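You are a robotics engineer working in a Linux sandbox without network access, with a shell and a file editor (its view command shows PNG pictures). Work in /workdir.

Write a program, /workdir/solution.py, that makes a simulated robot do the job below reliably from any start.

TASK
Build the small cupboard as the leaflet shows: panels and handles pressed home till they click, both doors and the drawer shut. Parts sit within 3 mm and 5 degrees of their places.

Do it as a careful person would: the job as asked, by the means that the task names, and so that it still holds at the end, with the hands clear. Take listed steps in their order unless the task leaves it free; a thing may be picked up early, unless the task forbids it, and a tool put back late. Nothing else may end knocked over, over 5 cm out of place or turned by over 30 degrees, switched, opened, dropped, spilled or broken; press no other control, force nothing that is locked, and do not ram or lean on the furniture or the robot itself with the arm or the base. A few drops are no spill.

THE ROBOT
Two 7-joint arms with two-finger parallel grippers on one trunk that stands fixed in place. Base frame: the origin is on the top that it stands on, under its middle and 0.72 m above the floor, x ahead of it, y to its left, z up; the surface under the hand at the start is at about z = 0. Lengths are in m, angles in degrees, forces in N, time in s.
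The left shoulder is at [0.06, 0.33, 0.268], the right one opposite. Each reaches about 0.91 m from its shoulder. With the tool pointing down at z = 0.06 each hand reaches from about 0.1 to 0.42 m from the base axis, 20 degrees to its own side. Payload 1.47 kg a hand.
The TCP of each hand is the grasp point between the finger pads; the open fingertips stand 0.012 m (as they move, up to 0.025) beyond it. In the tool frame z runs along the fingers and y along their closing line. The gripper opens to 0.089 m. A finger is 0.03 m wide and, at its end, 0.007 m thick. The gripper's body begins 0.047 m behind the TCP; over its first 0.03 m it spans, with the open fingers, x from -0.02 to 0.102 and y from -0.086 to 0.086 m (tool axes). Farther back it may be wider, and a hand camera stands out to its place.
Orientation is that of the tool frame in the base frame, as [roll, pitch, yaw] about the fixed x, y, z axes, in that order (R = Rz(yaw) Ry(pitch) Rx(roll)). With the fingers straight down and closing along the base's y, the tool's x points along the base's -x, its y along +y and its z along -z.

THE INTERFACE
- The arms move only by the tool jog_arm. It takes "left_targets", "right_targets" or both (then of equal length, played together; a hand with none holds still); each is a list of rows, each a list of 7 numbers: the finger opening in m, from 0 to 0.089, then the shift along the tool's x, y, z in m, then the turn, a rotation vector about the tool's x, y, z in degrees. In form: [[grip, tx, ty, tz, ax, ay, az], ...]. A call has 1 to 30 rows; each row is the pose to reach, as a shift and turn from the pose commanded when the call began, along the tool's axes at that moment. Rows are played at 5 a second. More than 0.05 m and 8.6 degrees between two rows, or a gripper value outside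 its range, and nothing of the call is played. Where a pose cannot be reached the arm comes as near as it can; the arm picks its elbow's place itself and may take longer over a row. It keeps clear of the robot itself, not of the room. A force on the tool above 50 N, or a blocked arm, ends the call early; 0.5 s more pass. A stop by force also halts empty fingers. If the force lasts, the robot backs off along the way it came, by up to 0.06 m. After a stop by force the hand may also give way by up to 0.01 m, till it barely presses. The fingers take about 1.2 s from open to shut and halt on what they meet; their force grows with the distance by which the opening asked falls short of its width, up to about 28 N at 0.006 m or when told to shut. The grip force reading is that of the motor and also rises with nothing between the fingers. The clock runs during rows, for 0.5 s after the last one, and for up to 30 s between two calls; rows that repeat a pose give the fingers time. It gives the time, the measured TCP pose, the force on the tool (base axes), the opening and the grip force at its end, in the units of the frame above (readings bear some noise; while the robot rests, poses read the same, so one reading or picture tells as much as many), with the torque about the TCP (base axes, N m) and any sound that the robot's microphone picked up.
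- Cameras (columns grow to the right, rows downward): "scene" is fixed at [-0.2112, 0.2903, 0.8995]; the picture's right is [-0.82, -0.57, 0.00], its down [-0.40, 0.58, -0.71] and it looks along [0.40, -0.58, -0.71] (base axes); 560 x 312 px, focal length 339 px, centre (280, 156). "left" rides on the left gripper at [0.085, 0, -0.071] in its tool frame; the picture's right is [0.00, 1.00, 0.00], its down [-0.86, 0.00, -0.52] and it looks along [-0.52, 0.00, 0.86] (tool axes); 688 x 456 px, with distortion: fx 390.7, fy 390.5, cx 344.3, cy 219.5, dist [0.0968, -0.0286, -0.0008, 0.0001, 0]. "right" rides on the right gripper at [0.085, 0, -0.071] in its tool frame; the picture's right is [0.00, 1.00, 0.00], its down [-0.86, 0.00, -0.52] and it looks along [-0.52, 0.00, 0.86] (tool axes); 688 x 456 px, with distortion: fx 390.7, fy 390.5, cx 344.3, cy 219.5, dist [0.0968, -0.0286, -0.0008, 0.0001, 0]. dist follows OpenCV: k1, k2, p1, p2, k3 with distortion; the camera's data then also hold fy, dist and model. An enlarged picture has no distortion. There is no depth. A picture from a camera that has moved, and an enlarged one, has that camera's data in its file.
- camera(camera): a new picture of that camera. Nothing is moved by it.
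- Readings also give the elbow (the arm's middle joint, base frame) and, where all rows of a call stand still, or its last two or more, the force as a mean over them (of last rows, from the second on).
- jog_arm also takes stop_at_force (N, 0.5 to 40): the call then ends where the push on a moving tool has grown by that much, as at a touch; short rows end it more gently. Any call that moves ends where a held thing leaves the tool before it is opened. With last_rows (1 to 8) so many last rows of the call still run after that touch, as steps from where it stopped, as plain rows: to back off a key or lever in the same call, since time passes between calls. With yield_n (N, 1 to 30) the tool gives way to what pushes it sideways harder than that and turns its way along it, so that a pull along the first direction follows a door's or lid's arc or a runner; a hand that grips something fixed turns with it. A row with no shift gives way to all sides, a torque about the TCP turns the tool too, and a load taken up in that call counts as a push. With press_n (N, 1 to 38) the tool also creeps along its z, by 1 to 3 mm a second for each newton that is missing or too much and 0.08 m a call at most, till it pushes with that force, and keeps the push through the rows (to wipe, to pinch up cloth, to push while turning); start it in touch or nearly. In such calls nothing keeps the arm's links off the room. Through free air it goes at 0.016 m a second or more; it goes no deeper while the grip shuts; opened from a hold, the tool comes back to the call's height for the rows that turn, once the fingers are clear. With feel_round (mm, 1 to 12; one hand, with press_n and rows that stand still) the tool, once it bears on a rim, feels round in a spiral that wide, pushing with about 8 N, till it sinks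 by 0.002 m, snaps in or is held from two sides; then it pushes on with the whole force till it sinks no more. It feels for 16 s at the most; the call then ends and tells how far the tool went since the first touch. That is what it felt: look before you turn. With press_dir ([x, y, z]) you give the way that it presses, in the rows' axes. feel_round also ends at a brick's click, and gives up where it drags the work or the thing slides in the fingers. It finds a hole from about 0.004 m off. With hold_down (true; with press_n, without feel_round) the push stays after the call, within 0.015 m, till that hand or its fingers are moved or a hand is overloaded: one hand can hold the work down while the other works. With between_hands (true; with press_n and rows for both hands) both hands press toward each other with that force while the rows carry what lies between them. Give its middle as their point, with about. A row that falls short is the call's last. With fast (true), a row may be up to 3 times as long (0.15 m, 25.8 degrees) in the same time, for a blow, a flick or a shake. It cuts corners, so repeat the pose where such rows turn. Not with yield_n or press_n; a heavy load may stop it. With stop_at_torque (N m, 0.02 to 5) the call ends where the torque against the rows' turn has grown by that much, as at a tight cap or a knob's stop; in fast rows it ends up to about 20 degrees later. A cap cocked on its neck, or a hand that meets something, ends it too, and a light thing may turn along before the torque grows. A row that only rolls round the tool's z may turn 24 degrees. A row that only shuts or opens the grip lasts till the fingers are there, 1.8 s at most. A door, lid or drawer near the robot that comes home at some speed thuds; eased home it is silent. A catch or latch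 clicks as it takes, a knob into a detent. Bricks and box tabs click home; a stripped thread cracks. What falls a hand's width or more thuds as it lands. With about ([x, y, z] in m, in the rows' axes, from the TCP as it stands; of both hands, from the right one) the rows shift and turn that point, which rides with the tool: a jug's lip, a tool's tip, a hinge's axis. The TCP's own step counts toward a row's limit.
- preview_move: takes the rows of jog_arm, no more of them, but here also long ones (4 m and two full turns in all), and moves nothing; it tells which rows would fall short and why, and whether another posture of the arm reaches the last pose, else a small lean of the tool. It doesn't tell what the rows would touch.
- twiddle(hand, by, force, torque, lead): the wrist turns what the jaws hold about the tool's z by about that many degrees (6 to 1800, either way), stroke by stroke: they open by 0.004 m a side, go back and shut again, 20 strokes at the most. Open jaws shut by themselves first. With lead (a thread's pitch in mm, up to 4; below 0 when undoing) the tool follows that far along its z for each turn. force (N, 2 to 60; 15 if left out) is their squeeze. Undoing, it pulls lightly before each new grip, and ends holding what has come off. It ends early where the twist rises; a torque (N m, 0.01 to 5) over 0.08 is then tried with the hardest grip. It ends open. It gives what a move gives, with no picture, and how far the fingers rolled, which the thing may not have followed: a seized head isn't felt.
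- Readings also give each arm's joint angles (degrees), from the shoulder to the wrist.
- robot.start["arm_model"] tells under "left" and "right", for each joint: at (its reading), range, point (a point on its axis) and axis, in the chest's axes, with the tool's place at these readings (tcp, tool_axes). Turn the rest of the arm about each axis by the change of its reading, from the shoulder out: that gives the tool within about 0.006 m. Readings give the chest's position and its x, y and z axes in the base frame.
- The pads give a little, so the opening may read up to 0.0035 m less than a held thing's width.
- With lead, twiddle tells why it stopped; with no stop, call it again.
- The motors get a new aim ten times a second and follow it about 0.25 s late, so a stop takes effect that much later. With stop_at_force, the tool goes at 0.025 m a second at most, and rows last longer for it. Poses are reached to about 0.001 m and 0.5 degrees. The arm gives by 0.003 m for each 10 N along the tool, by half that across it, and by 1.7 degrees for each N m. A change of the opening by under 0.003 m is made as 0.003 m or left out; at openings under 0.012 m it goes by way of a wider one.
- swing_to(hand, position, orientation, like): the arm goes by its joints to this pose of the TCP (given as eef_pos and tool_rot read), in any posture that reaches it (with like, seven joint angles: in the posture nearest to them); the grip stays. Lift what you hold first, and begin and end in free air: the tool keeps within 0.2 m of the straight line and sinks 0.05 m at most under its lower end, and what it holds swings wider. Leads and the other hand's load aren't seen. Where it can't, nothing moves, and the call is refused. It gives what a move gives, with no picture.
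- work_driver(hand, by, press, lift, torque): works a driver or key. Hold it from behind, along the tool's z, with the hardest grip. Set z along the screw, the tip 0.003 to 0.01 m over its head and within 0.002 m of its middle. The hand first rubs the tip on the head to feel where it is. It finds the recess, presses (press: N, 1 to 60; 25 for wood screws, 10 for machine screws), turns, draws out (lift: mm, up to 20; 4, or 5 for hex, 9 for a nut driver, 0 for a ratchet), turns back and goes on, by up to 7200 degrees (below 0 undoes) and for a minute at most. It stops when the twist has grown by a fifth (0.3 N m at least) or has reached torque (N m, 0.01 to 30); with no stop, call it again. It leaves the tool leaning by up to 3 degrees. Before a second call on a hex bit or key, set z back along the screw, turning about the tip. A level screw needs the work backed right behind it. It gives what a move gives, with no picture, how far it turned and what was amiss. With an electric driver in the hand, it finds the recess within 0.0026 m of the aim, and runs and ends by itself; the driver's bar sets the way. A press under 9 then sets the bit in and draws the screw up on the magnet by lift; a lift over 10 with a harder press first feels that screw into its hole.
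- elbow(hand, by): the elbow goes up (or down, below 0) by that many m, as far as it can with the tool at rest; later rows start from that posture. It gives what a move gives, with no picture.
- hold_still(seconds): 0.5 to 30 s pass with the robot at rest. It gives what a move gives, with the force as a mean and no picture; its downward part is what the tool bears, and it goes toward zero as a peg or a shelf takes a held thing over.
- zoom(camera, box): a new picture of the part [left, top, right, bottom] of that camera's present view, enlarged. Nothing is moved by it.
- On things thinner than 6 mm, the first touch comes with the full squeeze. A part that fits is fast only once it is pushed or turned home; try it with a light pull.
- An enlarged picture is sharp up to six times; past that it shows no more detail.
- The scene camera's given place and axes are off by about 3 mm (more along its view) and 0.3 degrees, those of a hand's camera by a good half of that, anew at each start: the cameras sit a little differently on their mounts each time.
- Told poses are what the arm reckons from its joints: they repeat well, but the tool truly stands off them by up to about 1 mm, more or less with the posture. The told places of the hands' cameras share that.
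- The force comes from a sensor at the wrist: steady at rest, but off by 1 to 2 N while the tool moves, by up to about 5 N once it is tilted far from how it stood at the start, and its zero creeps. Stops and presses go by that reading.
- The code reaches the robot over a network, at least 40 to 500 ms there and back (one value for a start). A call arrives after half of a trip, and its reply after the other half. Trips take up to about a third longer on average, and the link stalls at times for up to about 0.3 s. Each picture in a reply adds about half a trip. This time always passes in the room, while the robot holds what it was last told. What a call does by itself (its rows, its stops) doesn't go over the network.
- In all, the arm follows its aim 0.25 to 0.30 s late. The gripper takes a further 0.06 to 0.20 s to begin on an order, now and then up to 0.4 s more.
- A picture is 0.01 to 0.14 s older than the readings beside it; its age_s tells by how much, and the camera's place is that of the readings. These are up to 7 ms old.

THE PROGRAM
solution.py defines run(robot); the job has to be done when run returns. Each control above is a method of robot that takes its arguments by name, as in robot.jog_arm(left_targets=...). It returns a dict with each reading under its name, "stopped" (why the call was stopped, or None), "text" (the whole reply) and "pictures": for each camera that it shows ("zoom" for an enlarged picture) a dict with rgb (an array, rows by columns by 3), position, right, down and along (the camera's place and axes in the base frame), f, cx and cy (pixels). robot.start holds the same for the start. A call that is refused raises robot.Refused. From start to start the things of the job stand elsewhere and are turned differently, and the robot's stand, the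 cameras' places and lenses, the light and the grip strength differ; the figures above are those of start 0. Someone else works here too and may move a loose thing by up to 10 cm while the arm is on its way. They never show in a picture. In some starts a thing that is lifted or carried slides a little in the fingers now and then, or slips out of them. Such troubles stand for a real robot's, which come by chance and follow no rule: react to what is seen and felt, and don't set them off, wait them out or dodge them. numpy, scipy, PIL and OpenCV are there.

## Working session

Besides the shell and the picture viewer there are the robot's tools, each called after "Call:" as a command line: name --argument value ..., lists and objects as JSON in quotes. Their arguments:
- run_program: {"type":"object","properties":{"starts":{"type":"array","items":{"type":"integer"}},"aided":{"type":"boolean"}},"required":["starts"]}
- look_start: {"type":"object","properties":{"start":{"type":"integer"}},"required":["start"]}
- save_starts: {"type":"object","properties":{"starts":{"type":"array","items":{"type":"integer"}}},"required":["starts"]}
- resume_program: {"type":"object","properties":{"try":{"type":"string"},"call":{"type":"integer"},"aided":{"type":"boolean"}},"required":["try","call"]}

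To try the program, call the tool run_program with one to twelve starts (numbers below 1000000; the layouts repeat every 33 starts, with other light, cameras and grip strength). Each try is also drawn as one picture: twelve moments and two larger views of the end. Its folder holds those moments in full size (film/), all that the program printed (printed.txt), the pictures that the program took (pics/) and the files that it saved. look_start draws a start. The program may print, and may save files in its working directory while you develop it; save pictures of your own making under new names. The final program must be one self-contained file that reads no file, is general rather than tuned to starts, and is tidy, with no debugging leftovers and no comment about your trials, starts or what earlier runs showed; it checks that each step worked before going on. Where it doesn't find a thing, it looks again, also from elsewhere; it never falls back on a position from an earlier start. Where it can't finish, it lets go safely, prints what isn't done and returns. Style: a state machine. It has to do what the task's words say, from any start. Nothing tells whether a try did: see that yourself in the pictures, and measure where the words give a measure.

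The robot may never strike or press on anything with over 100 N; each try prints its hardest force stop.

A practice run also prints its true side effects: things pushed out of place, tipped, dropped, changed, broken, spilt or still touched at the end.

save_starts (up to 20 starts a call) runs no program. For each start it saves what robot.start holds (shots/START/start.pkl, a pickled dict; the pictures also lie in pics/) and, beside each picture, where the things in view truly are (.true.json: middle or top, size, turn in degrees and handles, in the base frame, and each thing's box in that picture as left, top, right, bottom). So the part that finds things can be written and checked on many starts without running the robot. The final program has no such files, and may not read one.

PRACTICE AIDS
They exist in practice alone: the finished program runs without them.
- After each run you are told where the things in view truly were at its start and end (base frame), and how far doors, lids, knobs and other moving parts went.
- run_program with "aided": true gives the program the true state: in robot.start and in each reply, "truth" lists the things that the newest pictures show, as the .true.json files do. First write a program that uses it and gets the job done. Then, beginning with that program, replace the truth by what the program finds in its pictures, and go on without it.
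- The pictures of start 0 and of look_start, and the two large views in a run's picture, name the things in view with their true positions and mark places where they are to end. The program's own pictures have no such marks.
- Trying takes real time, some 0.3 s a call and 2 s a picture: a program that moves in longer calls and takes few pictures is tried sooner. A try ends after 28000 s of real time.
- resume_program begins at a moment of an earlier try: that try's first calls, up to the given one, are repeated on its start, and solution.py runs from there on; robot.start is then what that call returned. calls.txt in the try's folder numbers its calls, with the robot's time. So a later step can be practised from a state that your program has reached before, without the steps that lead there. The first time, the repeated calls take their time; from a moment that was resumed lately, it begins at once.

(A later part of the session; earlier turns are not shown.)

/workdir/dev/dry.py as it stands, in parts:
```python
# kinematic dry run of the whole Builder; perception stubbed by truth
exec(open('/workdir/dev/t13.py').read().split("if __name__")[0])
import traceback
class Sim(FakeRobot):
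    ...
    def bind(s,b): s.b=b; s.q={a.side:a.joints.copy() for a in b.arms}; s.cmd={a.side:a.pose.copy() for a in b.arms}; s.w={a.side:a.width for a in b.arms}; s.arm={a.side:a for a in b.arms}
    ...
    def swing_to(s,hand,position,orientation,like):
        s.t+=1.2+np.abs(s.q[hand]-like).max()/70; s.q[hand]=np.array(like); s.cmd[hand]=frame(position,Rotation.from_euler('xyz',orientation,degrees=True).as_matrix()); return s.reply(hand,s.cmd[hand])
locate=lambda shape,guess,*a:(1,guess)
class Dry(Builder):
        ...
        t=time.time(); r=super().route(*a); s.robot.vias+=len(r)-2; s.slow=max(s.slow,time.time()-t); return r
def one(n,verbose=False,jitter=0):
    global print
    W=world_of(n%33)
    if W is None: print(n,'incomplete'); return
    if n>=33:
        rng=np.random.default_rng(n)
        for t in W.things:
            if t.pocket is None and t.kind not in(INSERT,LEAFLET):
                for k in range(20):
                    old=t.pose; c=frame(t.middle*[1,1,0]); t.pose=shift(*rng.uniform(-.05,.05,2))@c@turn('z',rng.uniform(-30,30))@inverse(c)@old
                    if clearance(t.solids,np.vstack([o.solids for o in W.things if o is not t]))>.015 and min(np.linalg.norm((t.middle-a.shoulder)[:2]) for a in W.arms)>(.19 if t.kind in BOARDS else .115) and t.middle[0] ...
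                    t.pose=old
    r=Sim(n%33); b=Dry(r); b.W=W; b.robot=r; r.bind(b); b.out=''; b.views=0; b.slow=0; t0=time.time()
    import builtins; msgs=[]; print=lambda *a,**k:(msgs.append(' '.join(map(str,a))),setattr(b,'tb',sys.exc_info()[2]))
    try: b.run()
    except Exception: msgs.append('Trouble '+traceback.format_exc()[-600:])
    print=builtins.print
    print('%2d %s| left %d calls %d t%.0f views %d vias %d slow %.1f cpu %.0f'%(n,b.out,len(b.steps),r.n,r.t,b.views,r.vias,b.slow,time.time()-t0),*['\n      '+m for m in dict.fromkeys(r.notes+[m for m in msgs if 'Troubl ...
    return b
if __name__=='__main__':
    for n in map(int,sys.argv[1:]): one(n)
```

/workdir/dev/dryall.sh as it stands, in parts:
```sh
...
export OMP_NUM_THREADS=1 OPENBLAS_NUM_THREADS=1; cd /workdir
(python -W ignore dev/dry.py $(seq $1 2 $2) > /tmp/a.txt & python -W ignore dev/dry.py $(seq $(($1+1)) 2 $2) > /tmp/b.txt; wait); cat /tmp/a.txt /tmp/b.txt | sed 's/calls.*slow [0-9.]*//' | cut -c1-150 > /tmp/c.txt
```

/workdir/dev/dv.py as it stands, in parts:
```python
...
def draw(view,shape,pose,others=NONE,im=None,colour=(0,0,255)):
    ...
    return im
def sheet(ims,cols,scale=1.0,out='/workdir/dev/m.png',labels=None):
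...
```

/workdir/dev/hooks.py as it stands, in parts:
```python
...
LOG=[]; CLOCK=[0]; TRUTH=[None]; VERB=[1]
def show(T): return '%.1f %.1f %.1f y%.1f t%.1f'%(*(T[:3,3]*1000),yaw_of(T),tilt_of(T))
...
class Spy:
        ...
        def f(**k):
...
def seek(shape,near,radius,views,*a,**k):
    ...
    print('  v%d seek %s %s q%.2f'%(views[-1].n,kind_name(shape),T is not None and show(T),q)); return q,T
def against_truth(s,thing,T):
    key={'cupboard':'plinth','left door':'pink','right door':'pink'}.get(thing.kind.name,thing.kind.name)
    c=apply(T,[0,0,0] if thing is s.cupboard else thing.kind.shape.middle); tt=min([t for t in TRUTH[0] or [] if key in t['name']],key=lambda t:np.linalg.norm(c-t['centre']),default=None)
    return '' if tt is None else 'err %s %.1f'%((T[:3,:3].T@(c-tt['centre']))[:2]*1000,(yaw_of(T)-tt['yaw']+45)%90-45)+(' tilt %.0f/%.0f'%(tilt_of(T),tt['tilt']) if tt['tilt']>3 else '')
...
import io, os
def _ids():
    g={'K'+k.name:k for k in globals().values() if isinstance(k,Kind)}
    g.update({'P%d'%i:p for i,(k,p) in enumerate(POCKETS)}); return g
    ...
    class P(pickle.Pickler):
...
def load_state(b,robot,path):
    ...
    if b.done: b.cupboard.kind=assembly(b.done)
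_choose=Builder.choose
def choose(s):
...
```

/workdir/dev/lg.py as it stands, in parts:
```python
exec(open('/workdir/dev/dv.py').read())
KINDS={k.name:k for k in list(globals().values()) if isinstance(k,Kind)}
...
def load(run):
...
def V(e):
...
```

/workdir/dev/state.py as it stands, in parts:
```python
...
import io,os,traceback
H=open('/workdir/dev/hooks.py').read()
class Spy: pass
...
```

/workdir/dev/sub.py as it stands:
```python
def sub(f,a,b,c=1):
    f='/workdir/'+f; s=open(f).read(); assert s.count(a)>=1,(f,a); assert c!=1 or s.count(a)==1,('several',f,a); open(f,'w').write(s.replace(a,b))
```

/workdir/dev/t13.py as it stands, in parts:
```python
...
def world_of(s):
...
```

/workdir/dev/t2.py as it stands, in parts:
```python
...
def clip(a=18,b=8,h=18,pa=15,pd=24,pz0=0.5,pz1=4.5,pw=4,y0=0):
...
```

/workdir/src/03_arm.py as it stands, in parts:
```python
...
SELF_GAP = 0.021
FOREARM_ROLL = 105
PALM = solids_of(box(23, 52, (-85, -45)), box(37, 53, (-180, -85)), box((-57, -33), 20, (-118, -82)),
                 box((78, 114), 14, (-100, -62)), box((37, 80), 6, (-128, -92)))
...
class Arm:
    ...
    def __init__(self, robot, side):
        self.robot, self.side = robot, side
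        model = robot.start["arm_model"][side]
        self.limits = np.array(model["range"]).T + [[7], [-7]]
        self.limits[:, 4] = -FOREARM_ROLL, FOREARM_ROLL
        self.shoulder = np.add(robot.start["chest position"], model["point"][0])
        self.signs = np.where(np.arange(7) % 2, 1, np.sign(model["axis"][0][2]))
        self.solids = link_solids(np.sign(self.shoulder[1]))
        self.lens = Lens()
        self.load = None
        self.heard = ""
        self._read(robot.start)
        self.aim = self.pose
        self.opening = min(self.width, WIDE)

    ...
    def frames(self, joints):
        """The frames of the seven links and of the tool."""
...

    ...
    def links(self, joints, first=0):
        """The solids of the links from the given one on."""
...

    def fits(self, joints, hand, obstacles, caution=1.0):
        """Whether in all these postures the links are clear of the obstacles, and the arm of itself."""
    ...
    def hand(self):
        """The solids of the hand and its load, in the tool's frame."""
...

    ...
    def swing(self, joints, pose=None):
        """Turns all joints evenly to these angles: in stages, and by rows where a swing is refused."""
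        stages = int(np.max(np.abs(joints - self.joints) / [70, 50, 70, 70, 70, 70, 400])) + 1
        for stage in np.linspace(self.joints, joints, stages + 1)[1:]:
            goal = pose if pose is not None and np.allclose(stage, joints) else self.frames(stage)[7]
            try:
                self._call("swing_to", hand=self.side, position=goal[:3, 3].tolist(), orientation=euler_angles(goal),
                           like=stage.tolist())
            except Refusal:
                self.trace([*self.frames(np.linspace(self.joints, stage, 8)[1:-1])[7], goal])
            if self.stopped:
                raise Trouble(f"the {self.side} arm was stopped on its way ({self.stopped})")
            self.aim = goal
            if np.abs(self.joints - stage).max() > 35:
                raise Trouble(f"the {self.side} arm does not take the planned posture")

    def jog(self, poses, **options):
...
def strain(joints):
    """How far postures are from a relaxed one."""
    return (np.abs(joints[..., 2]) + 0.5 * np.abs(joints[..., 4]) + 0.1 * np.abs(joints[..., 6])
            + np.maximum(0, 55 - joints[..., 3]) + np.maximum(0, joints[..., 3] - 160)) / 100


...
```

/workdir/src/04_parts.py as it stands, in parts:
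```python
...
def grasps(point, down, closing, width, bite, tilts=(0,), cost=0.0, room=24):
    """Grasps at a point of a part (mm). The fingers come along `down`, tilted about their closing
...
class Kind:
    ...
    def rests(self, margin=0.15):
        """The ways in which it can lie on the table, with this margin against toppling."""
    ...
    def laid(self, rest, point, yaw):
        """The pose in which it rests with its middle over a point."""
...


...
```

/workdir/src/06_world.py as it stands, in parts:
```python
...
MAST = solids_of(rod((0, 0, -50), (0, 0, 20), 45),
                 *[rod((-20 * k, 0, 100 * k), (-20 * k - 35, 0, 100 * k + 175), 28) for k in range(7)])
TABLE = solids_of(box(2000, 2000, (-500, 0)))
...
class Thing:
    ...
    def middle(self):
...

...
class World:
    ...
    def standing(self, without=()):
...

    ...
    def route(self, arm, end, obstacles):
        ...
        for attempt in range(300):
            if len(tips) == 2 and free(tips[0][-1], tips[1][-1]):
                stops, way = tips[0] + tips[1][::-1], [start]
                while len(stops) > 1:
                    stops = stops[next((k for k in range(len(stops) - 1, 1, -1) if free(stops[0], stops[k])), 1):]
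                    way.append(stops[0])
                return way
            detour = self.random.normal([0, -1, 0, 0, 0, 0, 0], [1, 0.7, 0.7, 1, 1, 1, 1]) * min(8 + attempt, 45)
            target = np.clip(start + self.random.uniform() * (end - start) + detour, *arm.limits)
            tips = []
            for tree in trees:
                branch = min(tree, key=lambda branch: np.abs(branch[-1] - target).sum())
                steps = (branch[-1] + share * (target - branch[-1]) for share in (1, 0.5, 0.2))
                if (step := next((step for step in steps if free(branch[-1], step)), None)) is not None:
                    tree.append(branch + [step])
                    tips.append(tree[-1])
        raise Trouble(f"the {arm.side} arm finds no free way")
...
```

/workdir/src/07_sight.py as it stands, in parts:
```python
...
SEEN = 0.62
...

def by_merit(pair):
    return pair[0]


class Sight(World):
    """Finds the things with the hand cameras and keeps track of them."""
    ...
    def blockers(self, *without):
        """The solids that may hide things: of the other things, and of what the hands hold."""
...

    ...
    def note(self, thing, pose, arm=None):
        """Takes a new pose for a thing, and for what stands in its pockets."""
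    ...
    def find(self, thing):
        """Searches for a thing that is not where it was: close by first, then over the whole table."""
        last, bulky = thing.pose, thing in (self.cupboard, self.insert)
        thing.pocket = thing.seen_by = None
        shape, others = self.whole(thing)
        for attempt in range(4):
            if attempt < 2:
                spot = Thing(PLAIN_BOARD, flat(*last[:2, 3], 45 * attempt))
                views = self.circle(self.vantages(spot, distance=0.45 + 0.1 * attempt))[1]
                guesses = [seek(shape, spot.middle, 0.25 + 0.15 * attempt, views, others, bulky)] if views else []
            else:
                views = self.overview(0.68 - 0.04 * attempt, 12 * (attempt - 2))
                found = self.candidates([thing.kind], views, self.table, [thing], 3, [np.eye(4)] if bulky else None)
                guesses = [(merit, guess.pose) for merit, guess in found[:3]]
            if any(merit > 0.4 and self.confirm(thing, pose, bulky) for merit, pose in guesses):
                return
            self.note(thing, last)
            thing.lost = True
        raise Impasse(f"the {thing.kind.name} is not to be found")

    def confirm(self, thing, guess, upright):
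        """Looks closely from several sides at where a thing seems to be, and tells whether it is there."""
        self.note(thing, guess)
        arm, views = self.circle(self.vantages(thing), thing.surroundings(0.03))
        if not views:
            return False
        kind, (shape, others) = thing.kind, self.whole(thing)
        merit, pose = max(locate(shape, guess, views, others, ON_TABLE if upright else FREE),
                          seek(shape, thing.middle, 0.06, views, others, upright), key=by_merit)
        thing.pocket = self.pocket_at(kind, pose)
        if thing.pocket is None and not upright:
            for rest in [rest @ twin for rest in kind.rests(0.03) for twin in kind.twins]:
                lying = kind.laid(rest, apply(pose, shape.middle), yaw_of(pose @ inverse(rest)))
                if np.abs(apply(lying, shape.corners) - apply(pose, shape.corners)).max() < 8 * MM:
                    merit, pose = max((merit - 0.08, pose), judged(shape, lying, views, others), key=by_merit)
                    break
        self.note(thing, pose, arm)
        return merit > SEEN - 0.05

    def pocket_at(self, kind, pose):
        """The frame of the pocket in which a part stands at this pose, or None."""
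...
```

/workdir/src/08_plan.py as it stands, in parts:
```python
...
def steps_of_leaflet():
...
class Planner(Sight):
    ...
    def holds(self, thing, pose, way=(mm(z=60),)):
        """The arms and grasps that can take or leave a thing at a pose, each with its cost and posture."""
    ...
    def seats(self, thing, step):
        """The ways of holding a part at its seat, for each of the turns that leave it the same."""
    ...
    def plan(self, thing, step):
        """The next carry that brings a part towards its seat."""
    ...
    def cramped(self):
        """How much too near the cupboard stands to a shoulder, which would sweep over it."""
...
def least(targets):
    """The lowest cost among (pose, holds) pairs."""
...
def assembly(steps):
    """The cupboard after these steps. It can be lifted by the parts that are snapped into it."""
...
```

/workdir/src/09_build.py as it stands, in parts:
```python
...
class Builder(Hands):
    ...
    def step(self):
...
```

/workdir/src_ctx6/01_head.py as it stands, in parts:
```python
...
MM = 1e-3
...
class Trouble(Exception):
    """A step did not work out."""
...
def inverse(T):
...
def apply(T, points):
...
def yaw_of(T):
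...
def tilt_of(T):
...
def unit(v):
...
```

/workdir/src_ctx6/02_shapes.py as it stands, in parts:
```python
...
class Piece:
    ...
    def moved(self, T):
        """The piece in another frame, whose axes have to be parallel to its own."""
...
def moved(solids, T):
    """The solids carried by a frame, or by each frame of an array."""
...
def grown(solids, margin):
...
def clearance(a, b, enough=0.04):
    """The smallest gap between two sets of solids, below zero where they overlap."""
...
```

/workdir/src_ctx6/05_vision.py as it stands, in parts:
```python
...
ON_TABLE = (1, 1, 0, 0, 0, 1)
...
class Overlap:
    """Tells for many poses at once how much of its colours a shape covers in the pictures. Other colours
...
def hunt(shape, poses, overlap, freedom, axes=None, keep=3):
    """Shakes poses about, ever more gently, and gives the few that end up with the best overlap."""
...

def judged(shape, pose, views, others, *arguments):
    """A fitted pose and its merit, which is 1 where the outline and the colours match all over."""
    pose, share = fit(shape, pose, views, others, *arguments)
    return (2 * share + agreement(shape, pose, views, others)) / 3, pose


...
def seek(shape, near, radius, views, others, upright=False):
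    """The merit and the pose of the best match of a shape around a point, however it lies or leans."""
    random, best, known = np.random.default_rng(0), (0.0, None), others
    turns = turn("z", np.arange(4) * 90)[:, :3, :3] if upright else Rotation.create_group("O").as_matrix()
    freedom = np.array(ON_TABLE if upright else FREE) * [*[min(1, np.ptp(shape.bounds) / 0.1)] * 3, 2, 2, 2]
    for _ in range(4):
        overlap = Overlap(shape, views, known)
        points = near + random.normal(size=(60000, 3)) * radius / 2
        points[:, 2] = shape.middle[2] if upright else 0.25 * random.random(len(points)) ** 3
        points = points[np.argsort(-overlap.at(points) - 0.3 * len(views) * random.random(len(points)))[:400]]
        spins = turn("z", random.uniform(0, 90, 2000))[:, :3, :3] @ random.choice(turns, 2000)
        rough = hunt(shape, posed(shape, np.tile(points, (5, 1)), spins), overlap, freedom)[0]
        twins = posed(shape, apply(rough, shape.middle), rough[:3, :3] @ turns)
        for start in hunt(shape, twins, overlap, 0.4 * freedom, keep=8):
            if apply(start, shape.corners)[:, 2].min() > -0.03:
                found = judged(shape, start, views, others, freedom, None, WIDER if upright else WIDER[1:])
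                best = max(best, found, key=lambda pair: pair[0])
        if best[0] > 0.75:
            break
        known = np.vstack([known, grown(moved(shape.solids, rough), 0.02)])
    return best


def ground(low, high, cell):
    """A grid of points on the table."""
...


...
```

```bash
cd /workdir && grep -v '^   #' runs/028_start118/out.txt | grep -v '^      h' | sed -n '22,75p' | cut -c1-190; ls runs/028_start118/ | tr '\n' ' '
```

```text
   truth: cup [-0.1  1.3] -0.2 | tall side [-82.1  -0.3  72. ] y-180 t0
#100 t205 PLAN cupboard left g3 cost 0.0 final False q [ 69  20   0 110   0  49   1] -> [ 66  22   0 107   0  50  -1]
  v20 l observe cupboard [ 0.6 -0.4  0. ] [ 0.  0. -0.] q1.00 err [-0.6 -0. ] -0.2 
#112 t229 PLAN tall side left g3 cost 0.4 final True q [ 30 -28   0 165   0  43 -39] -> [71 37  0 82  0 59 93]
  v21 l observe cupboard [-0.6  0.3  0. ] [0.  0.  0.3] q0.93 err [-1.6  0.7] 0.1 
#115 t235 PLAN tall side left g3 cost 0.2 final True q [ 30 -28   0 165   0  43 -39] -> [71 37  0 83  0 59 93]
  v22 l observe tall side [ 0.8 -0.6  0. ] [-0.   0.  -0.1] q0.89 err [-0.6 -0.9] -0.3 
The tall side is in.
  v23 l observe cupboard [0.1 1.2 0. ] [0.  0.  0.3] q0.91 err [-0.9  0.6] 0.4 
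   truth: cup [0.2 1.1] 0.4 | tall side [82.1  0.3 72. ] y0 t0 | tall side [-82.1  -0.3  72. ] y-180 t0
#141 t285 PLAN left door left g3 cost 0.2 final True q [ 40 -37   0 171   0  46 -29] -> [ 78  16   0 116   0  46  10]
  v24 l observe left door [ 0.9 -1.2  0. ] [-0.2  0.  -0. ] q0.69 err [-0.7 -1.1] -0.2 
Trouble: the left arm cannot get there.
#156 t313 PLAN left door left g3 cost 0.2 final True q [ 41 -37   0 171   0  46 -29] -> [ 78  16   0 116   0  46  10]
  v25 l observe left door [-0.1 -0.4  0. ] [-0.2  0.   0. ] q0.71 err [-0.2 -0.1] -0.2 
Trouble: the left arm cannot get there.
  v26 look_across left door [-1.6 -0.8 -7.7] [ 0.  0. -0.] q0.98
  v27 look_across left door [-0.2 -0.9  0.8] [-0.   0.2 -0. ] q0.98
Trouble: the left door does not go into its pocket.
  v29 seek left door 284.5 -314.3 54.9 y-151.7 t99.4 q0.70
  v32 confirm left door [-4.  11.  17.7] [-0.9 -0.9 -0.6] q0.49
  v32 seek left door False q0.00
  confirm left door False 280.3 -294.6 61.7 y-152.6 t98.7 False err [160.5 -82.2] 7.4
  v35 seek left door 38.0 -126.6 4.7 y-70.3 t6.3 q0.86
  v38 confirm left door [ 0.4 -0.2 -1.4] [ 0.4 -0.2  0.2] q0.86
  v38 seek left door 37.8 -126.8 3.3 y-70.1 t6.1 q0.86
  confirm left door True 38.1 -127.5 3.8 y-70.0 t5.3 False err [-1.6 -1. ] 0.0 tilt 5/6
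  v39 l observe cupboard [ 0.3 -0.1  0. ] [0. 0. 0.] q0.91 err [-0.7  0.5] 0.4 
   truth: cup [0.2 0.8] 0.4 | tall side [82.1  0.3 72. ] y0 t0 | tall side [-82.1  -0.3  72. ] y-180 t0
#291 t574 PLAN left door left g26 cost 7.3 final False q [153  86 -60  73  -6 102 113] -> [   7   56    0   86   32  122 -160]
  v40 l observe insert [-0.9 -0.1  0. ] [0.  0.  0.1] q0.90 err [-1.3 -0.5] -0.1 
#293 t584 PLAN left door left g26 cost 7.3 final False q [153  86 -60  73  -6 102 113] -> [   7   56    0   86   32  122 -160]
   REFUSED swing_to it found no way there; nothing moved
  v41 l observe left door [1.3 1.4 0.1] [ 0.1 -0.  -0.6] q0.85 err [-0.3  0.4] -0.6 tilt 5/6 
Trouble: the left door slipped out of the fingers.
  v43 seek left door 228.5 -295.8 43.4 y130.9 t99.4 q0.91
  v46 confirm left door [30.  19.   3.9] [-16.8  -3.7  28.7] q0.55
  v46 seek left door False q0.00
  confirm left door False 212.0 -264.7 37.1 y125.3 t82.9 False err [-207.9  -43.6] 15.3
  v49 seek left door 25.4 -141.1 5.8 y-19.1 t90.6 q0.87
  v50 confirm left door [-2.2 -4.7  1.4] [ 0.1 -0.6 -2.1] q0.96
  v50 seek left door False q0.00
  confirm left door True 23.0 -141.7 1.0 y-19.6 t90.7 False err [-3.6 -4.8] -0.6 tilt 91/90
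  v51 l observe cupboard [-0.2  0.5  0. ] [0. 0. 0.] q0.90 err [-0.9  1. ] 0.4 
   truth: cup [0.5 1.2] 0.4 | tall side [82.1  0.3 72. ] y0 t0 | tall side [-82.1  -0.3  72. ] y-180 t0
Trouble: no hand can bring the left door to its seat.
Not done: left door, right door, door handle, door handle, shelf, low back, low side, low side, top, carrying handle, drawer
END calls 358 clock 746 real 1191 cpu 103 views 52
calls.txt film film.png log.pkl out.txt pics printed.txt solution.py state_100.pkl state_112.pkl state_115.pkl state_138.pkl state_141.pkl state_156.pkl state_233.pkl state_283.pkl state_29.pkl state_291.pkl state_293.pkl state_307.pkl state_351.pkl state_354.pkl state_55.pkl state_75.pkl state_78.pkl state_97.pkl 
```

```bash
cd /workdir && cat > /tmp/e.py <<'EOF'
import sys; sys.path.insert(0,'/workdir/dev')
from sub import sub
sub('src/05_vision.py','''def ground(low, high, cell):''','''def lying(kind, near, views, others):
    """The merit and the pose of the best match of a part that lies on the table near a point."""
    overlap, starts = Overlap(kind.shape, views, others), []
    freedom = np.array(ON_TABLE) * [0.5, 0.5, 0, 0, 0, 1.5]
    for rest, sector in product(kind.rests(0.03), range(0, 360, 60)):
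        starts += hunt(kind.shape, [kind.laid(rest, near, sector + yaw) for yaw in (0, 20, 40)], overlap, freedom, keep=1)
    likeliest = np.argsort(-overlap(np.array(starts)))[:20]
    return max((judged(kind.shape, starts[k], views, others) for k in likeliest), key=by_merit)


def ground(low, high, cell):''')
sub('src/05_vision.py','best = max(best, found, key=lambda pair: pair[0])','best = max(best, found, key=by_merit)')
sub('src/07_sight.py','''def by_merit(pair):
    return pair[0]


''','')
sub('src/05_vision.py','''def judged(shape,''','''def by_merit(pair):
    return pair[0]


def judged(shape,''')
sub('src/07_sight.py','''        thing.pocket = self.pocket_at(kind, pose)
        if thing.pocket is None and not upright:
            for rest in [rest @ twin for rest in kind.rests(0.03) for twin in kind.twins]:
                lying = kind.laid(rest, apply(pose, shape.middle), yaw_of(pose @ inverse(rest)))
                if np.abs(apply(lying, shape.corners) - apply(pose, shape.corners)).max() < 8 * MM:
                    merit, pose = max((merit - 0.08, pose), judged(shape, lying, views, others), key=by_merit)
                    break
        self.note(thing, pose, arm)
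        return merit > SEEN - 0.05
''','''        thing.pocket = self.pocket_at(kind, pose)
        if thing.pocket is None and not upright:
            merit, pose = max((merit - 0.08, pose), lying(kind, apply(pose, shape.middle), views, others), key=by_merit)
        self.note(thing, pose, arm)
        for twin in self.standing([thing]):
            if twin.kind is kind and merit > SEEN and np.linalg.norm(twin.middle - thing.middle) < 15 * MM:
                self.note(twin, pose)
                return False
        return merit > SEEN - 0.05
''')
sub('src/07_sight.py','''                guesses = [seek(shape, spot.middle, 0.25 + 0.15 * attempt, views, others, bulky)] if views else []
''','''                guesses = [seek(shape, spot.middle, 0.25 + 0.15 * attempt, views, others, bulky)] if views else []
''')
sub('src/05_vision.py','''    random, best, known = np.random.default_rng(0), (0.0, None), others
''','''    random, best, known = np.random.default_rng(0), (0.0, None), grown(others, 3 * MM)
''')
sub('dev/hooks.py',"def against_truth","""_lying=lying
def lying(kind,near,views,*a):
    q,T=_lying(kind,near,views,*a)
    for v in views: LOG[v.n]['fits'].append((T,q,T,kind.name))
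    print('  v%d lying %s %s q%.2f'%(views[-1].n,kind.name,show(T),q)); return q,T
def against_truth""")
EOF
python /tmp/e.py; cat > dev/t33.py <<'EOF'
exec(open('/workdir/dev/lg.py').read().split("if __name__")[0])
ims=[]
for run,idx,name in (('028_start137',(45,46,47),'door handle'),('028_start118',(50,),'left door'),('028_start118',(36,37,38),'left door')):
    L=load(run); vs=[V(L[i]) for i in idx]; e=L[idx[-1]]; k=KINDS[name]
    T=max(e['fits'],key=lambda f:f[1])[0]; near=apply(T,k.shape.middle)
    t=time.time(); q,P=lying(k,near,vs,MAST); print(run,name,'%.2f'%q,show(P),'was',show(T),'%.1fs'%(time.time()-t))
    for v in vs[:2]: ims.append(draw(v,k.shape,P))
sheet(ims,5,.4)
EOF
python dev/t33.py
```

```text
028_start137 door handle 0.96 448.87 416.85 18.00 yaw 145.03 tilt 180.00 was 443.59 409.42 8.01 yaw 145.35 tilt 83.61 6.4s
028_start118 left door 0.86 27.44 -140.34 5.30 yaw -19.08 tilt 90.00 was 22.99 -141.67 1.04 yaw -19.64 tilt 90.71 2.6s
028_start118 left door 0.81 38.12 -127.52 3.84 yaw -69.95 tilt 5.25 was 37.81 -126.85 3.27 yaw -70.13 tilt 6.09 5.5s
```

View /workdir/dev/m.png

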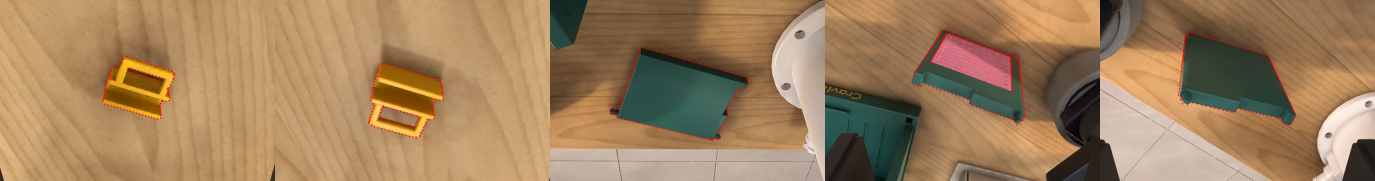

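```bash
cd /workdir && python - <<'EOF'
import sys; sys.path.insert(0,'/workdir/dev')
from sub import sub
sub('src/07_sight.py','''            merit, pose = max((merit - 0.08, pose), lying(kind, apply(pose, shape.middle), views, others), key=by_merit)
''','''            leaning = merit - 0.2 / len(views), pose
            merit, pose = max(leaning, lying(kind, apply(pose, shape.middle), views, others), key=by_merit)
''')
EOF
cat > dev/drops.py <<'EOF'
# drops.py seed n step.. : can the planner recover a part dropped on the table?
exec(open('/workdir/dev/t13.py').read().split("if __name__")[0])
def scene(s,k):
    W=world_of(s); steps=steps_of_leaflet()
    for st in steps[:k]:
        th=next((t for t in W.things if t.kind is st.kind),None)
        if th: W.things.remove(th)
    if k: W.cupboard.kind=assembly(steps[:k])
    W.cupboard.seen_by=W.left
    return W,steps[k],next((t for t in W.things if t.kind is steps[k].kind),None)
def dropped(seed,k,r=None):
    rng=np.random.default_rng([seed,k])
    while True:
        s=int(rng.integers(33)); W,st,th=scene(s,k)
        if th is None or W.cramped()>0 or least(W.seats(th,st))==np.inf: continue
        a,b=th.middle,W.cupboard.middle; th.pocket=None; R=th.kind.rests(.05); j=rng.integers(len(R)) if r is None else r%len(R)
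        for _ in range(20):
            p=a+rng.uniform()*(b-a)+rng.normal(size=3)*.05; th.pose=th.kind.laid(R[j],p,rng.uniform(0,360))
            if p[0]>.02 and clearance(th.solids,np.vstack([W.blockers(th),*[x.links(W.parked[x])[:1] for x in W.arms]]))>.003: return s,W,st,th,j
def updesc(T):
    u=T[2,:3]; i=np.argmax(np.abs(u)); return '+-'[int(u[i]<0)]+'xyz'[i]
if __name__=='__main__':
  seed,n=int(sys.argv[1]),int(sys.argv[2])
  for k in map(int,sys.argv[3:]):
    for i in range(n):
        s,W,st,th,j=dropped(seed+i,k,i); t0=time.time(); out='%d/%d L%d %s up%s at %.2f,%.2f gap%.0f: '%(k,seed+i,s,th.kind.name,updesc(th.pose),*th.middle[:2],1000*clearance(th.solids,W.blockers(th))); W.make_way=lambda *a:None
        try:
            for hop in range(5):
                m=W.plan(th,st); out+='%s%d(%.1f)'%(m.arm.side[0].upper(),th.kind.grasps.index(m.grasp),m.grasp.cost)
                if m.final: break
                th.pose,th.pocket=m.goal,W.pocket_at(th.kind,m.goal); out+='>%s>'%('pocket' if th.pocket is not None else updesc(th.pose))
        except Trouble as e: out+='FAIL here=%d'%len(W.holds(th,th.pose))
        print(out,'%.0fs'%(time.time()-t0),flush=True)
EOF
sleep 420; cat /tmp/c.txt | sort -n -s -k1,1 | head -0; pgrep -f dry.py; cat /tmp/a.txt /tmp/b.txt | sed 's/calls.*slow [0-9.]*//' | cut -c1-150
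```

```text
7874
7878
 0 R R L R R R R R R R R R R>R R F4(55,19)| left 0  cpu 37
 2 L L L L L L10 R10 L L R R10 R L>R R>L F4(55,-19)| left 0  cpu 46
 4 L L L L L L10 R R L R10 L10 L L>L R F2(45,19)| left 0  cpu 36
 6 R R R R R R R R10 R R R R R>R R F4(55,19)| left 0  cpu 30
 8 L L L L L L R R R R R8 R | left 2  cpu 40 
      LINKS in fetch>take>settle>slide>trace door handle 
      LINKS in fetch>take>feel door handle 
      LINKS in fetch>take>grip door handle 
      LINKS in fetch>take>slide>trace door handle 
        at run > choose > choose > plan 
      Trouble: no hand can bring the carrying handle to its seat.
10 L Lcup(56,0)>R R R R R R R10 R R R R R>R R F4(55,19)| left 0  cpu 39
12 L L L L L R18 ? ? R R R R R>R R F4(55,-19)| left 0  cpu 29
14 L L L L L L10 R L R R R10 R R10>R R F3(55,-19)| left 0  cpu 33
16 Lcup(50,0)>L L10 R R R R R R R R R | left 3  cpu 24 
        at run > choose > choose > plan 
      Trouble: no hand can bring the top to its seat.
18 L L Lcup(25,0)>R R R10 R R10 R10 R R R R R>R Rcup(25,20)>R F4(55,-19)| left 0  cpu 41 
      NODOORPOKE in  door handle 
      NODOORPOKE
20 L L R R R R10 R R R R R R R>R R F4(55,19)| left 0  cpu 34 
      NODOORPOKE
22 L L L L L R ? R L R R10 R L>R Rcup(50,0)>R F2(45,-19)| left 0  cpu 37 
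      NODOORPOKE
24 L L L L L L10>L R L L L R8 R R>R R F4(55,19)| left 0  cpu 45
 1 R L L R R R R R10 R R R R R>R R F4(55,19)| left 0  cpu 36
 3 Lcup(50,90)>R R R R R10 R R10 R R L R R R>R Rcup(25,20)>R F4(55,-19)| left 0  cpu 44 
      NODOORPOKE in  door handle
 5 L L L L L L20>L10 L L R R R8 R R>R R F4(45,-19)| left 0  cpu 45
 7 L L L L L R R L L R L L R10>L R F4(55,19)| left 0  cpu 36
 9 L Lcup(50,0)>L R R R R R R10 R R R R R>R R F4(55,19)| left 0  cpu 40
11 R R R R R R10 R10 R R R R R R>R R F4(55,-19)| left 0  cpu 31
13 L L L L L L10 L20>L L L R L L R10>L R10 F3(55,-19)| left 0  cpu 49 
      NODOORPOKE
15 R R R R R R10 R R R R R R R>R R F4(55,19)| left 0  cpu 29
17 L L R R R R R10 L L L R R R>R R F4(55,-19)| left 0  cpu 39
19 L L Lcup(25,0)>L L R10 R R10 R10 R R R R R>R Rcup(35,20)>R F4(55,-19)| left 0  cpu 40 
      NODOORPOKE in  door handle
21 R R L L L R10 ? R R R R10 R L10>R R F4(55,19)| left 0  cpu 35
23 L R R R R R R R R R R R R>R Rcup(25,0)>R F4(55,19)| left 0  cpu 33
```

```bash
cd /workdir && for r in 121 145 137; do echo == $r; grep -v '^   #' runs/028_start$r/out.txt | grep -B2 -A3 REFUSED | cut -c1-170; done; grep -n swing_to runs/028_start121/calls.txt | head -2 | cut -c1-300
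```

```text
== 121
#212 t434 PLAN door handle right g5 cost 1.6 final True q [  59  -46  -75  171  112  -49 -110] -> [ 44  33   0  85   0  60 -46]
  v30 r observe door handle [1.2 4.5 0. ] [ 0.   0.  -2.4] q0.99 err [2.1 0.7] 0.2 
   REFUSED swing_to it found no way there; nothing moved
The door handle is in.
  v31 r observe cupboard [-0.1  0.5  0. ] [ 0.  0. -0.] q0.85 err [ 0.1 -0.6] 0.2 
  v31 check cupboard [-0.1 -0.1 -0. ] [ 0.   0.  -0.1] q0.78
--
#344 t710 PLAN low side left g0 cost 1.3 final True q [ 14 -17 -30 164 163 -31 -65] -> [ 23  -6   0 130   0  55  24]
  v43 l observe low side [0.4 0.6 0. ] [-0.2 -0.  -0. ] q0.97 err [-0.9  1.5] -0.4 
   REFUSED swing_to it found no way there; nothing moved
      h0.9 (0, 0)
The low side is in.
  v44 l observe cupboard [ 0.4 -0.4  0. ] [0.  0.  0.1] q0.88 err [ 2.4 -0.6] 0.3 
--
#456 t933 PLAN drawer right g3 cost 0.2 final True q [ -3  11   0 133   0  34 123] -> [ 43  24   0  88   0  66 -47]
  v52 r observe drawer [-1.2  1.2  0. ] [ 0.  0. -0.] q0.91 err [0.8 0.9] 0.1 
   REFUSED swing_to it found no way there; nothing moved
The drawer is in.
  v53 r observe cupboard [ 0.2 -1.2  0. ] [0.  0.  0.9] q0.78 err [-1.1 -0.9] 0.7 
  v53 check cupboard [-0.4 -0.1  0.6] [ 0.  0. -0.] q0.88
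== 145
  v47 r observe carrying handle [-5.6  0.6 -4.3] [-0. -0. -0.] q0.89 err [-0.5  0.1] 0.3 tilt 98/97 
  v48 r observe carrying handle [-0.  -0.   0.2] [-0.  0.  0.] q0.89 err [-0.5  0.1] 0.3 tilt 98/97 
   REFUSED swing_to it found no way there; nothing moved
#423 t819 PLAN carrying handle left g3 cost 0.1 final True q [ 53 -28   0 138   0  70  67] -> [ 50 -37   0 142   0  75  63]
  v49 l observe carrying handle [2.1 0.7 0. ] [ 0.   0.  -0.4] q0.94 err [ 1.  -0.2] -0.6 
      h1.4 (0, 0)
--
#459 t890 PLAN drawer right g1 cost 2.4 final True q [ 10  20   0 118  -7  65 -12] -> [64 30  0 79 18 86 46]
  v52 r observe drawer [1.4 1.2 0. ] [ 0.   0.  -0.2] q0.72 err [-3.5  0.8] 0.4 
   REFUSED swing_to it found no way there; nothing moved
The drawer is in.
  v53 l observe cupboard [ 0.2 -2.4  0. ] [0. 0. 0.] q0.79 err [-0.5 -1.3] -0.2 
  v53 check cupboard [-0.4 -0.6  0.4] [ 0.   0.  -0.8] q0.92
== 137
  v31 r observe door handle [4.9 4.  0. ] [0.  0.  0.4] q0.98 err [2.4 1.8] -0.1 
  v32 r observe door handle [-0.1  0.   0. ] [0. 0. 0.] q1.00 err [2.3 1.9] -0.0 
   REFUSED swing_to it found no way there; nothing moved
   REFUSED swing_to it found no way there; nothing moved
Trouble: the door handle does not go into its seat.
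#258 t576 PLAN door handle left g15 cost 2.5 final False q [ 80  32   0 108   0  39  11] -> [-27   6   0 148   0  24 -72]
  v33 l observe door handle [-1.2  0.5  0. ] [ 0.   0.  -0.6] q0.99 err [0.1 0.6] 0.4 
--
  v35 r observe door handle [5.5 6.9 0. ] [0.  0.  1.1] q0.98 err [2.1 1.1] 0.5 
  v36 r observe door handle [-0. -0.  0.] [ 0.   0.  -0.1] q0.99 err [2.  1.1] 0.4 
   REFUSED swing_to it found no way there; nothing moved
The door handle is in.
  v37 r observe cupboard [-0.8  0.   0. ] [ 0.   0.  -0.3] q0.70 err [-1.8  2.2] -0.3 
  v37 check cupboard [ 0.1 -0.2 -0.1] [0.  0.  0.4] q0.73
2:2 4.2 s swing_to
3:3 7.0 s swing_to
```

```bash
cd /workdir && cat > dev/t34.py <<'EOF'
# replay one carry from a checkpoint kinematically and print the swing stages
import sys; src=sys.argv[3] if len(sys.argv)>3 else 'src'
exec(open('/workdir/dev/dry.py').read().split("def one(")[0])
import io,os
H=open('/workdir/dev/hooks.py').read()
class Spy: pass
exec(H[H.index('def _ids'):H.index('_choose=')])
r=Sim(0); b=Dry(r); load_state(b,r,glob.glob(f'/workdir/runs/{sys.argv[1]}*/state_{sys.argv[2]}.pkl')[0]); b.robot=r; r.bind(b); b.out=''; b.views=0; b.slow=0
for a in b.arms: a.limits[:,4]=-173,173; r.cmd[a.side]=a.aim
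_s=r.swing_to
def swing_to(hand,position,orientation,like):
    a=r.arm[hand]; Q=np.linspace(r.q[hand],like,21); P=a.frames(Q)[7][:,:3,3]; u=unit(P[-1]-P[0]); d=P-P[0]
    c=next(c for c in (3,2.5,2,1.6,1.3,1,.7,.4,0,-9) if a.fits(Q,a.hand(),NONE+np.zeros((0,1)) if 0 else TABLE,c))
    F=a.frames(Q); cm=clearance(np.vstack([a.links(Q,1),moved(a.hand(),F[7])]),MAST,.1)
    print(hand[0],'load' if a.load else '    ',np.int32(Q[0]),np.int32(like),'dev %.0f sink %.0f z %.0f self %.1f mast %.0f tilt %.0f'%(np.linalg.norm(d-np.outer(d@u,u),axis=1).max()*1000,(min(P[0,2],P[-1,2])-P[:,2].min())*1000,P[:,2].min()*1000,c,cm*1000,max(180-tilt_of(T) for T in F[7])))
    return _s(hand,position,orientation,like)
r.swing_to=swing_to
st=b.choose
while st and st!=b.insert_part and st!=b.fit_clip and st!=b.slide_drawer: st=st()
EOF
for x in "028_start102 64" "028_start121 456" "028_start145 459" "028_start121 344" "028_start121 212"; do echo == $x; python -W ignore dev/t34.py $x 2>&1 | tail -9; done; cat /tmp/c.txt | grep -c .; grep -A3 -E 'left [1-9]' /tmp/c.txt
```

```text
== 028_start102 64
r      [ 46 -19   1 140   0  58  27] [  0 -20   0 140   6  84  14] dev 29 sink 6 z 199 self 2.0 mast 100 tilt 25
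r      [ -7 -15  -6 141   0  78   3] [-36 -37   0 153   0  63  50] dev 7 sink 0 z 168 self 2.0 mast 100 tilt 25
r      [-36 -37   0 153   0  63  50] [  5 -31   0 150   0  61   4] dev 20 sink 0 z 201 self 2.0 mast 100 tilt 0
r      [  5 -31   0 150   0  61   4] [ 48 -26   0 147   0  59 -42] dev 22 sink 0 z 199 self 2.0 mast 100 tilt 0
r load [ 45 -20  -3 131  -1  69 -47] [  4 -34  -1 140   0  73 -33] dev 21 sink 0 z 267 self 2.0 mast 100 tilt 0
r load [  4 -34  -1 140   0  73 -33] [-35 -47   0 150   0  77 -18] dev 17 sink 0 z 258 self 2.0 mast 100 tilt 0
== 028_start121 456
r      [  49    3    4   83    0   93 -147] [ -3  -4   0 121   0  62 123] dev 69 sink 0 z 229 self 2.0 mast 100 tilt 0
r load [ -3  -4   0 123   0  60 123] [ 25  -6  -3  75 -58  77  18] dev 54 sink 0 z 217 self 2.0 mast 100 tilt 66
r load [ 25  -6  -3  75 -58  77  18] [ 25   0   0  68 -20  73   7] dev 12 sink 0 z 636 self 2.0 mast 100 tilt 66
r load [ 25   0   0  68 -20  73   7] [24  4  2 60 17 69 -4] dev 12 sink 2 z 634 self 2.0 mast 100 tilt 48
r load [24  4  2 60 17 69 -4] [ 38  44   0  45   0  90 -52] dev 31 sink 0 z 276 self 2.0 mast 100 tilt 48
== 028_start145 459
r      [ 52  -3   6  88   0  94 115] [ 13  21   0  77  -6 105 -14] dev 47 sink 0 z 292 self 2.0 mast 100 tilt 25
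r load [ 11   7   0 107  -6  89 -14] [-40 -38  37  63 -54  79 -34] dev 187 sink 0 z 221 self 2.0 mast 100 tilt 100
r load [-40 -38  37  63 -54  79 -34] [ 10   0  20  58 -15  82   5] dev 95 sink 0 z 672 self 2.0 mast 100 tilt 100
r load [ 10   0  20  58 -15  82   5] [61 38  3 52 23 85 44] dev 83 sink 0 z 320 self 2.0 mast 100 tilt 42
r load [61 38  3 52 23 85 44] [ 68  53   0  38  20 103  56] dev 4 sink 0 z 230 self 2.0 mast 100 tilt 26
== 028_start121 344
l      [19  6  7 88  0 84 48] [ 18  -3  -4 107  54  37   8] dev 51 sink 0 z 351 self 2.0 mast 100 tilt 58
l      [ 18  -3  -4 107  54  37   8] [ 16 -13 -17 126 110  -9 -30] dev 65 sink 0 z 361 self 2.0 mast 100 tilt 71
l      [ 16 -13 -17 126 110  -9 -30] [ 15 -23 -30 145 166 -55 -70] dev 77 sink 0 z 179 self 2.0 mast 100 tilt 63
l load [ 13 -33 -23 146 166 -66 -65] [ 16 -25 -15 136 110 -20 -35] dev 64 sink 1 z 221 self 2.0 mast 100 tilt 60
l load [ 16 -25 -15 136 110 -20 -35] [ 19 -17  -7 127  55  25  -5] dev 61 sink 0 z 355 self 2.0 mast 100 tilt 69
l load [ 19 -17  -7 127  55  25  -5] [ 23  -9   0 118   0  71  24] dev 54 sink 0 z 285 self 2.0 mast 100 tilt 59
== 028_start121 212
r      [43 32  0 64  0 83 22] [ 46   0 -14  95  46  28 -25] dev 59 sink 0 z 274 self 2.0 mast 100 tilt 66
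r      [ 46   0 -14  95  46  28 -25] [ 50 -31 -29 126  93 -26 -73] dev 87 sink 0 z 490 self 2.0 mast 100 tilt 84
r      [ 50 -31 -29 126  93 -26 -73] [  53  -64  -45  157  139  -81 -121] dev 76 sink 0 z 189 self 2.0 mast 100 tilt 75
r load [  55  -62  -49  152  136  -81 -123] [ 52 -30 -33 126  91 -30 -97] dev 74 sink 0 z 192 self 2.0 mast 100 tilt 73
r load [ 52 -30 -33 126  91 -30 -97] [ 49   1 -16 100  45  21 -70] dev 87 sink 0 z 472 self 2.0 mast 100 tilt 82
r load [ 49   1 -16 100  45  21 -70] [ 46  33   0  73   0  72 -44] dev 58 sink 0 z 210 self 2.0 mast 100 tilt 64
44
```

```bash
cd /workdir && cat > /tmp/e.py <<'EOF'
import sys; sys.path.insert(0,'/workdir/dev')
from sub import sub
sub('src/03_arm.py','''        self.limits[:, 4] = -FOREARM_ROLL, FOREARM_ROLL
''','')
sub('src/03_arm.py','''FOREARM_ROLL = 105
''','')
sub('src/03_arm.py','''            if np.abs(self.joints - stage).max() > 35:
                raise Trouble(f"the {self.side} arm does not take the planned posture")
''','''        if np.abs(self.joints - joints).max() > 35:
            raise Trouble(f"the {self.side} arm does not take the planned posture")
''')
sub('src/03_arm.py','''    return (np.abs(joints[..., 2]) + 0.5 * np.abs(joints[..., 4]) + 0.1 * np.abs(joints[..., 6])
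            + np.maximum(0, 55 - joints[..., 3]) + np.maximum(0, joints[..., 3] - 160)) / 100
''','''    _, _, swivel, elbow, forearm, _, roll = np.moveaxis(np.abs(joints), -1, 0)
    return (swivel + 0.5 * forearm + 0.1 * roll + 3 * np.maximum(0, forearm - 90)
            + np.maximum(0, 55 - elbow) + np.maximum(0, elbow - 160)) / 100
''')
sub('src/06_world.py','''            target = np.clip(start +''','''            if attempt < 120:       # these detours keep the tool's tilt
                detour[2], detour[4], detour[5] = 0, 0, -detour[1] - detour[3]
            target = np.clip(start +''')
sub('dev/dry.py',"        s.t+=1.2+np.abs","        if s.arm[hand].load: s.high=max(getattr(s,'high',0),position[2]); s.tilt=max(getattr(s,'tilt',0),180-tilt_of(s.arm[hand].frames(np.array(like))[7]))\n        s.t+=1.2+np.abs")
sub('dev/dry.py',"print('%2d %s| left","b.out+=' z%.2f t%.0f'%(r.high,r.tilt); print('%2d %s| left")
EOF
python /tmp/e.py; for x in "028_start121 456" "028_start145 459"; do echo == $x; python -W ignore dev/t34.py $x 2>&1 | tail -6; done; export OMP_NUM_THREADS=1 OPENBLAS_NUM_THREADS=1; (python -W ignore dev/drops.py 0 6 0 1 3 8 9 > /tmp/d1.txt 2>&1 & python -W ignore dev/drops.py 0 12 5 > /tmp/d2.txt 2>&1;  python -W ignore dev/drops.py 0 5 7 11 12 13 >> /tmp/d2.txt 2>&1; wait); cat /tmp/d1.txt /tmp/d2.txt
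```

```text
== 028_start121 456
r      [  49    3    4   83    0   93 -147] [ -3  -4   0 121   0  62 123] dev 69 sink 0 z 229 self 2.0 mast 100 tilt 0
r load [ -3  -4   0 123   0  60 123] [ 24   4   0  60   0 114  -4] dev 52 sink 0 z 217 self 2.0 mast 100 tilt 0
r load [ 24   4   0  60   0 114  -4] [ 38  44   0  45   0  90 -52] dev 30 sink 0 z 276 self 2.0 mast 100 tilt 0
== 028_start145 459
r      [ 52  -3   6  88   0  94 115] [ 13  21   0  77  -6 105 -14] dev 47 sink 0 z 292 self 2.0 mast 100 tilt 25
r load [ 11   7   0 107  -6  89 -14] [-40 -38  37  63 -54  79 -34] dev 187 sink 0 z 221 self 2.0 mast 100 tilt 100
r load [-40 -38  37  63 -54  79 -34] [ 10   0  20  58 -15  82   5] dev 95 sink 0 z 672 self 2.0 mast 100 tilt 100
r load [ 10   0  20  58 -15  82   5] [61 38  3 52 23 85 44] dev 83 sink 0 z 320 self 2.0 mast 100 tilt 42
r load [61 38  3 52 23 85 44] [ 68  53   0  38  20 103  56] dev 4 sink 0 z 230 self 2.0 mast 100 tilt 26
0/0 L28 tall back up+x at 0.50,0.24 gap40: L3(0.0) 2s
0/1 L23 tall back up+y at 0.50,0.04 gap32: R24(3.0) 2s
0/2 L27 tall back up+x at 0.38,-0.27 gap3: L3(0.0) 2s
0/3 L15 tall back up+y at 0.49,-0.01 gap18: FAIL here=4 3s
0/4 L23 tall back up+x at 0.45,-0.11 gap23: L35(5.0)>-y>L27(3.0) 10s
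0/5 L11 tall back up+y at 0.47,-0.09 gap14: FAIL here=2 1s
1/0 L17 tall side up+x at 0.37,-0.12 gap17: L24(2.6) 1s
1/1 L17 tall side up+y at 0.45,0.08 gap16: L27(3.0) 1s
1/2 L28 tall side up+x at 0.49,0.08 gap37: L4(1.0) 1s
1/3 L32 tall side up+y at 0.35,0.10 gap6: FAIL here=4 5s
1/4 L14 tall side up+x at 0.27,0.08 gap12: FAIL here=0 6s
1/5 L12 tall side up+y at 0.36,0.03 gap13: FAIL here=8 4s
3/0 L31 left door up+z at 0.46,0.26 gap11: L3(0.0) 0s
3/1 L14 left door up-z at 0.29,0.07 gap9: L34(4.8)>-y>L26(3.0)>pocket>L0(0.0) 14s
3/2 L15 left door up-y at 0.43,-0.13 gap22: L32(3.0)>-y>R26(3.0) 9s
3/3 L20 left door up-x at 0.41,-0.19 gap29: FAIL here=0 8s
3/4 L6 left door up+y at 0.23,-0.24 gap30: L23(3.0)>+y>L17(3.0)>pocket>L3(0.0) 16s
3/5 L32 left door up+z at 0.32,0.23 gap17: L0(0.0) 0s
8/0 L25 low back up+x at 0.32,0.23 gap40: R22(2.6) 1s
8/1 L17 low back up+y at 0.28,-0.07 gap13: L25(3.0) 1s
8/2 L17 low back up+z at 0.27,-0.09 gap30: L3(0.0) 1s
8/3 L11 low back up-z at 0.23,-0.17 gap29: FAIL here=0 5s
8/4 L5 low back up+x at 0.19,0.04 gap13: FAIL here=0 5s
8/5 L13 low back up+y at 0.18,0.33 gap4: R30(5.0)>+y>L24(3.0) 6s
9/0 L8 low side up+x at 0.16,0.11 gap14: FAIL here=0 6s
9/1 L22 low side up+y at 0.30,0.17 gap13: L30(5.0)>+y>R27(3.0) 8s
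9/2 L31 low side up+z at 0.19,0.20 gap29: FAIL here=0 10s
9/3 L12 low side up-z at 0.20,0.18 gap25: FAIL here=0 10s
9/4 L12 low side up+x at 0.23,0.17 gap16: L20(2.6) 1s
9/5 L30 low side up+y at 0.09,0.17 gap16: FAIL here=0 8s
5/0 L22 door handle up+x at 0.43,-0.31 gap40: FAIL here=0 26s
5/1 L27 door handle up+z at 0.37,-0.44 gap18: R4(1.8) 1s
5/2 L25 door handle up+x at 0.33,-0.43 gap40: FAIL here=0 24s
5/3 L4 door handle up-y at 0.26,0.01 gap4: FAIL here=0 25s
5/4 L4 door handle up-x at 0.34,-0.32 gap15: FAIL here=0 15s
5/5 L17 door handle up-z at 0.34,-0.26 gap30: FAIL here=9 12s
5/6 L14 door handle up-x at 0.41,-0.38 gap40: FAIL here=0 13s
5/7 L32 door handle up-z at 0.32,-0.12 gap12: FAIL here=6 12s
5/8 L23 door handle up+x at 0.53,-0.53 gap16: FAIL here=0 13s
5/9 L28 door handle up+z at 0.26,-0.07 gap18: L11(2.0)>+z>L5(0.0) 13s
5/10 L25 door handle up+x at 0.24,-0.41 gap40: FAIL here=0 12s
5/11 L2 door handle up-y at 0.21,-0.46 gap40: FAIL here=3 12s
7/0 L26 shelf up+z at 0.26,-0.15 gap4: L0(0.0) 0s
7/1 L25 shelf up+y at 0.29,-0.06 gap15: FAIL here=0 2s
7/2 L21 shelf up-x at 0.34,-0.22 gap10: L4(1.0) 0s
7/3 L17 shelf up-y at 0.23,-0.26 gap40: FAIL here=0 2s
7/4 L28 shelf up+x at 0.29,-0.13 gap13: FAIL here=0 2s
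11/0 L4 top up+z at 0.38,-0.10 gap40: L3(0.0) 0s
11/1 L1 top up+x at 0.37,-0.47 gap40: FAIL here=0 1s
11/2 L17 top up-y at 0.38,-0.40 gap11: FAIL here=0 1s
11/3 L15 top up-z at 0.43,-0.46 gap8: FAIL here=0 1s
11/4 L27 top up-x at 0.41,-0.38 gap36: FAIL here=0 1s
12/0 L30 carrying handle up-y at 0.25,-0.12 gap40: L15(0.0)>+z>L0(0.0) 9s
12/1 L28 carrying handle up+z at 0.35,-0.27 gap40: L0(0.0) 0s
12/2 L26 carrying handle up-y at 0.22,-0.34 gap40: R16(1.0)>+z>L0(0.0) 8s
12/3 L11 carrying handle up+z at 0.50,-0.35 gap9: FAIL here=0 12s
12/4 L7 carrying handle up-y at 0.19,-0.39 gap40: R12(0.0)>+z>L3(0.0) 11s
13/0 L21 drawer up-x at 0.38,-0.25 gap40: R0(0.0) 0s
13/1 L31 drawer up+x at 0.49,-0.28 gap40: FAIL here=0 12s
13/2 L26 drawer up+z at 0.37,-0.28 gap40: L3(0.0) 0s
13/3 L31 drawer up-z at 0.42,-0.19 gap40: FAIL here=0 11s
13/4 L5 drawer up-y at 0.27,-0.32 gap40: R0(0.0) 1s
```

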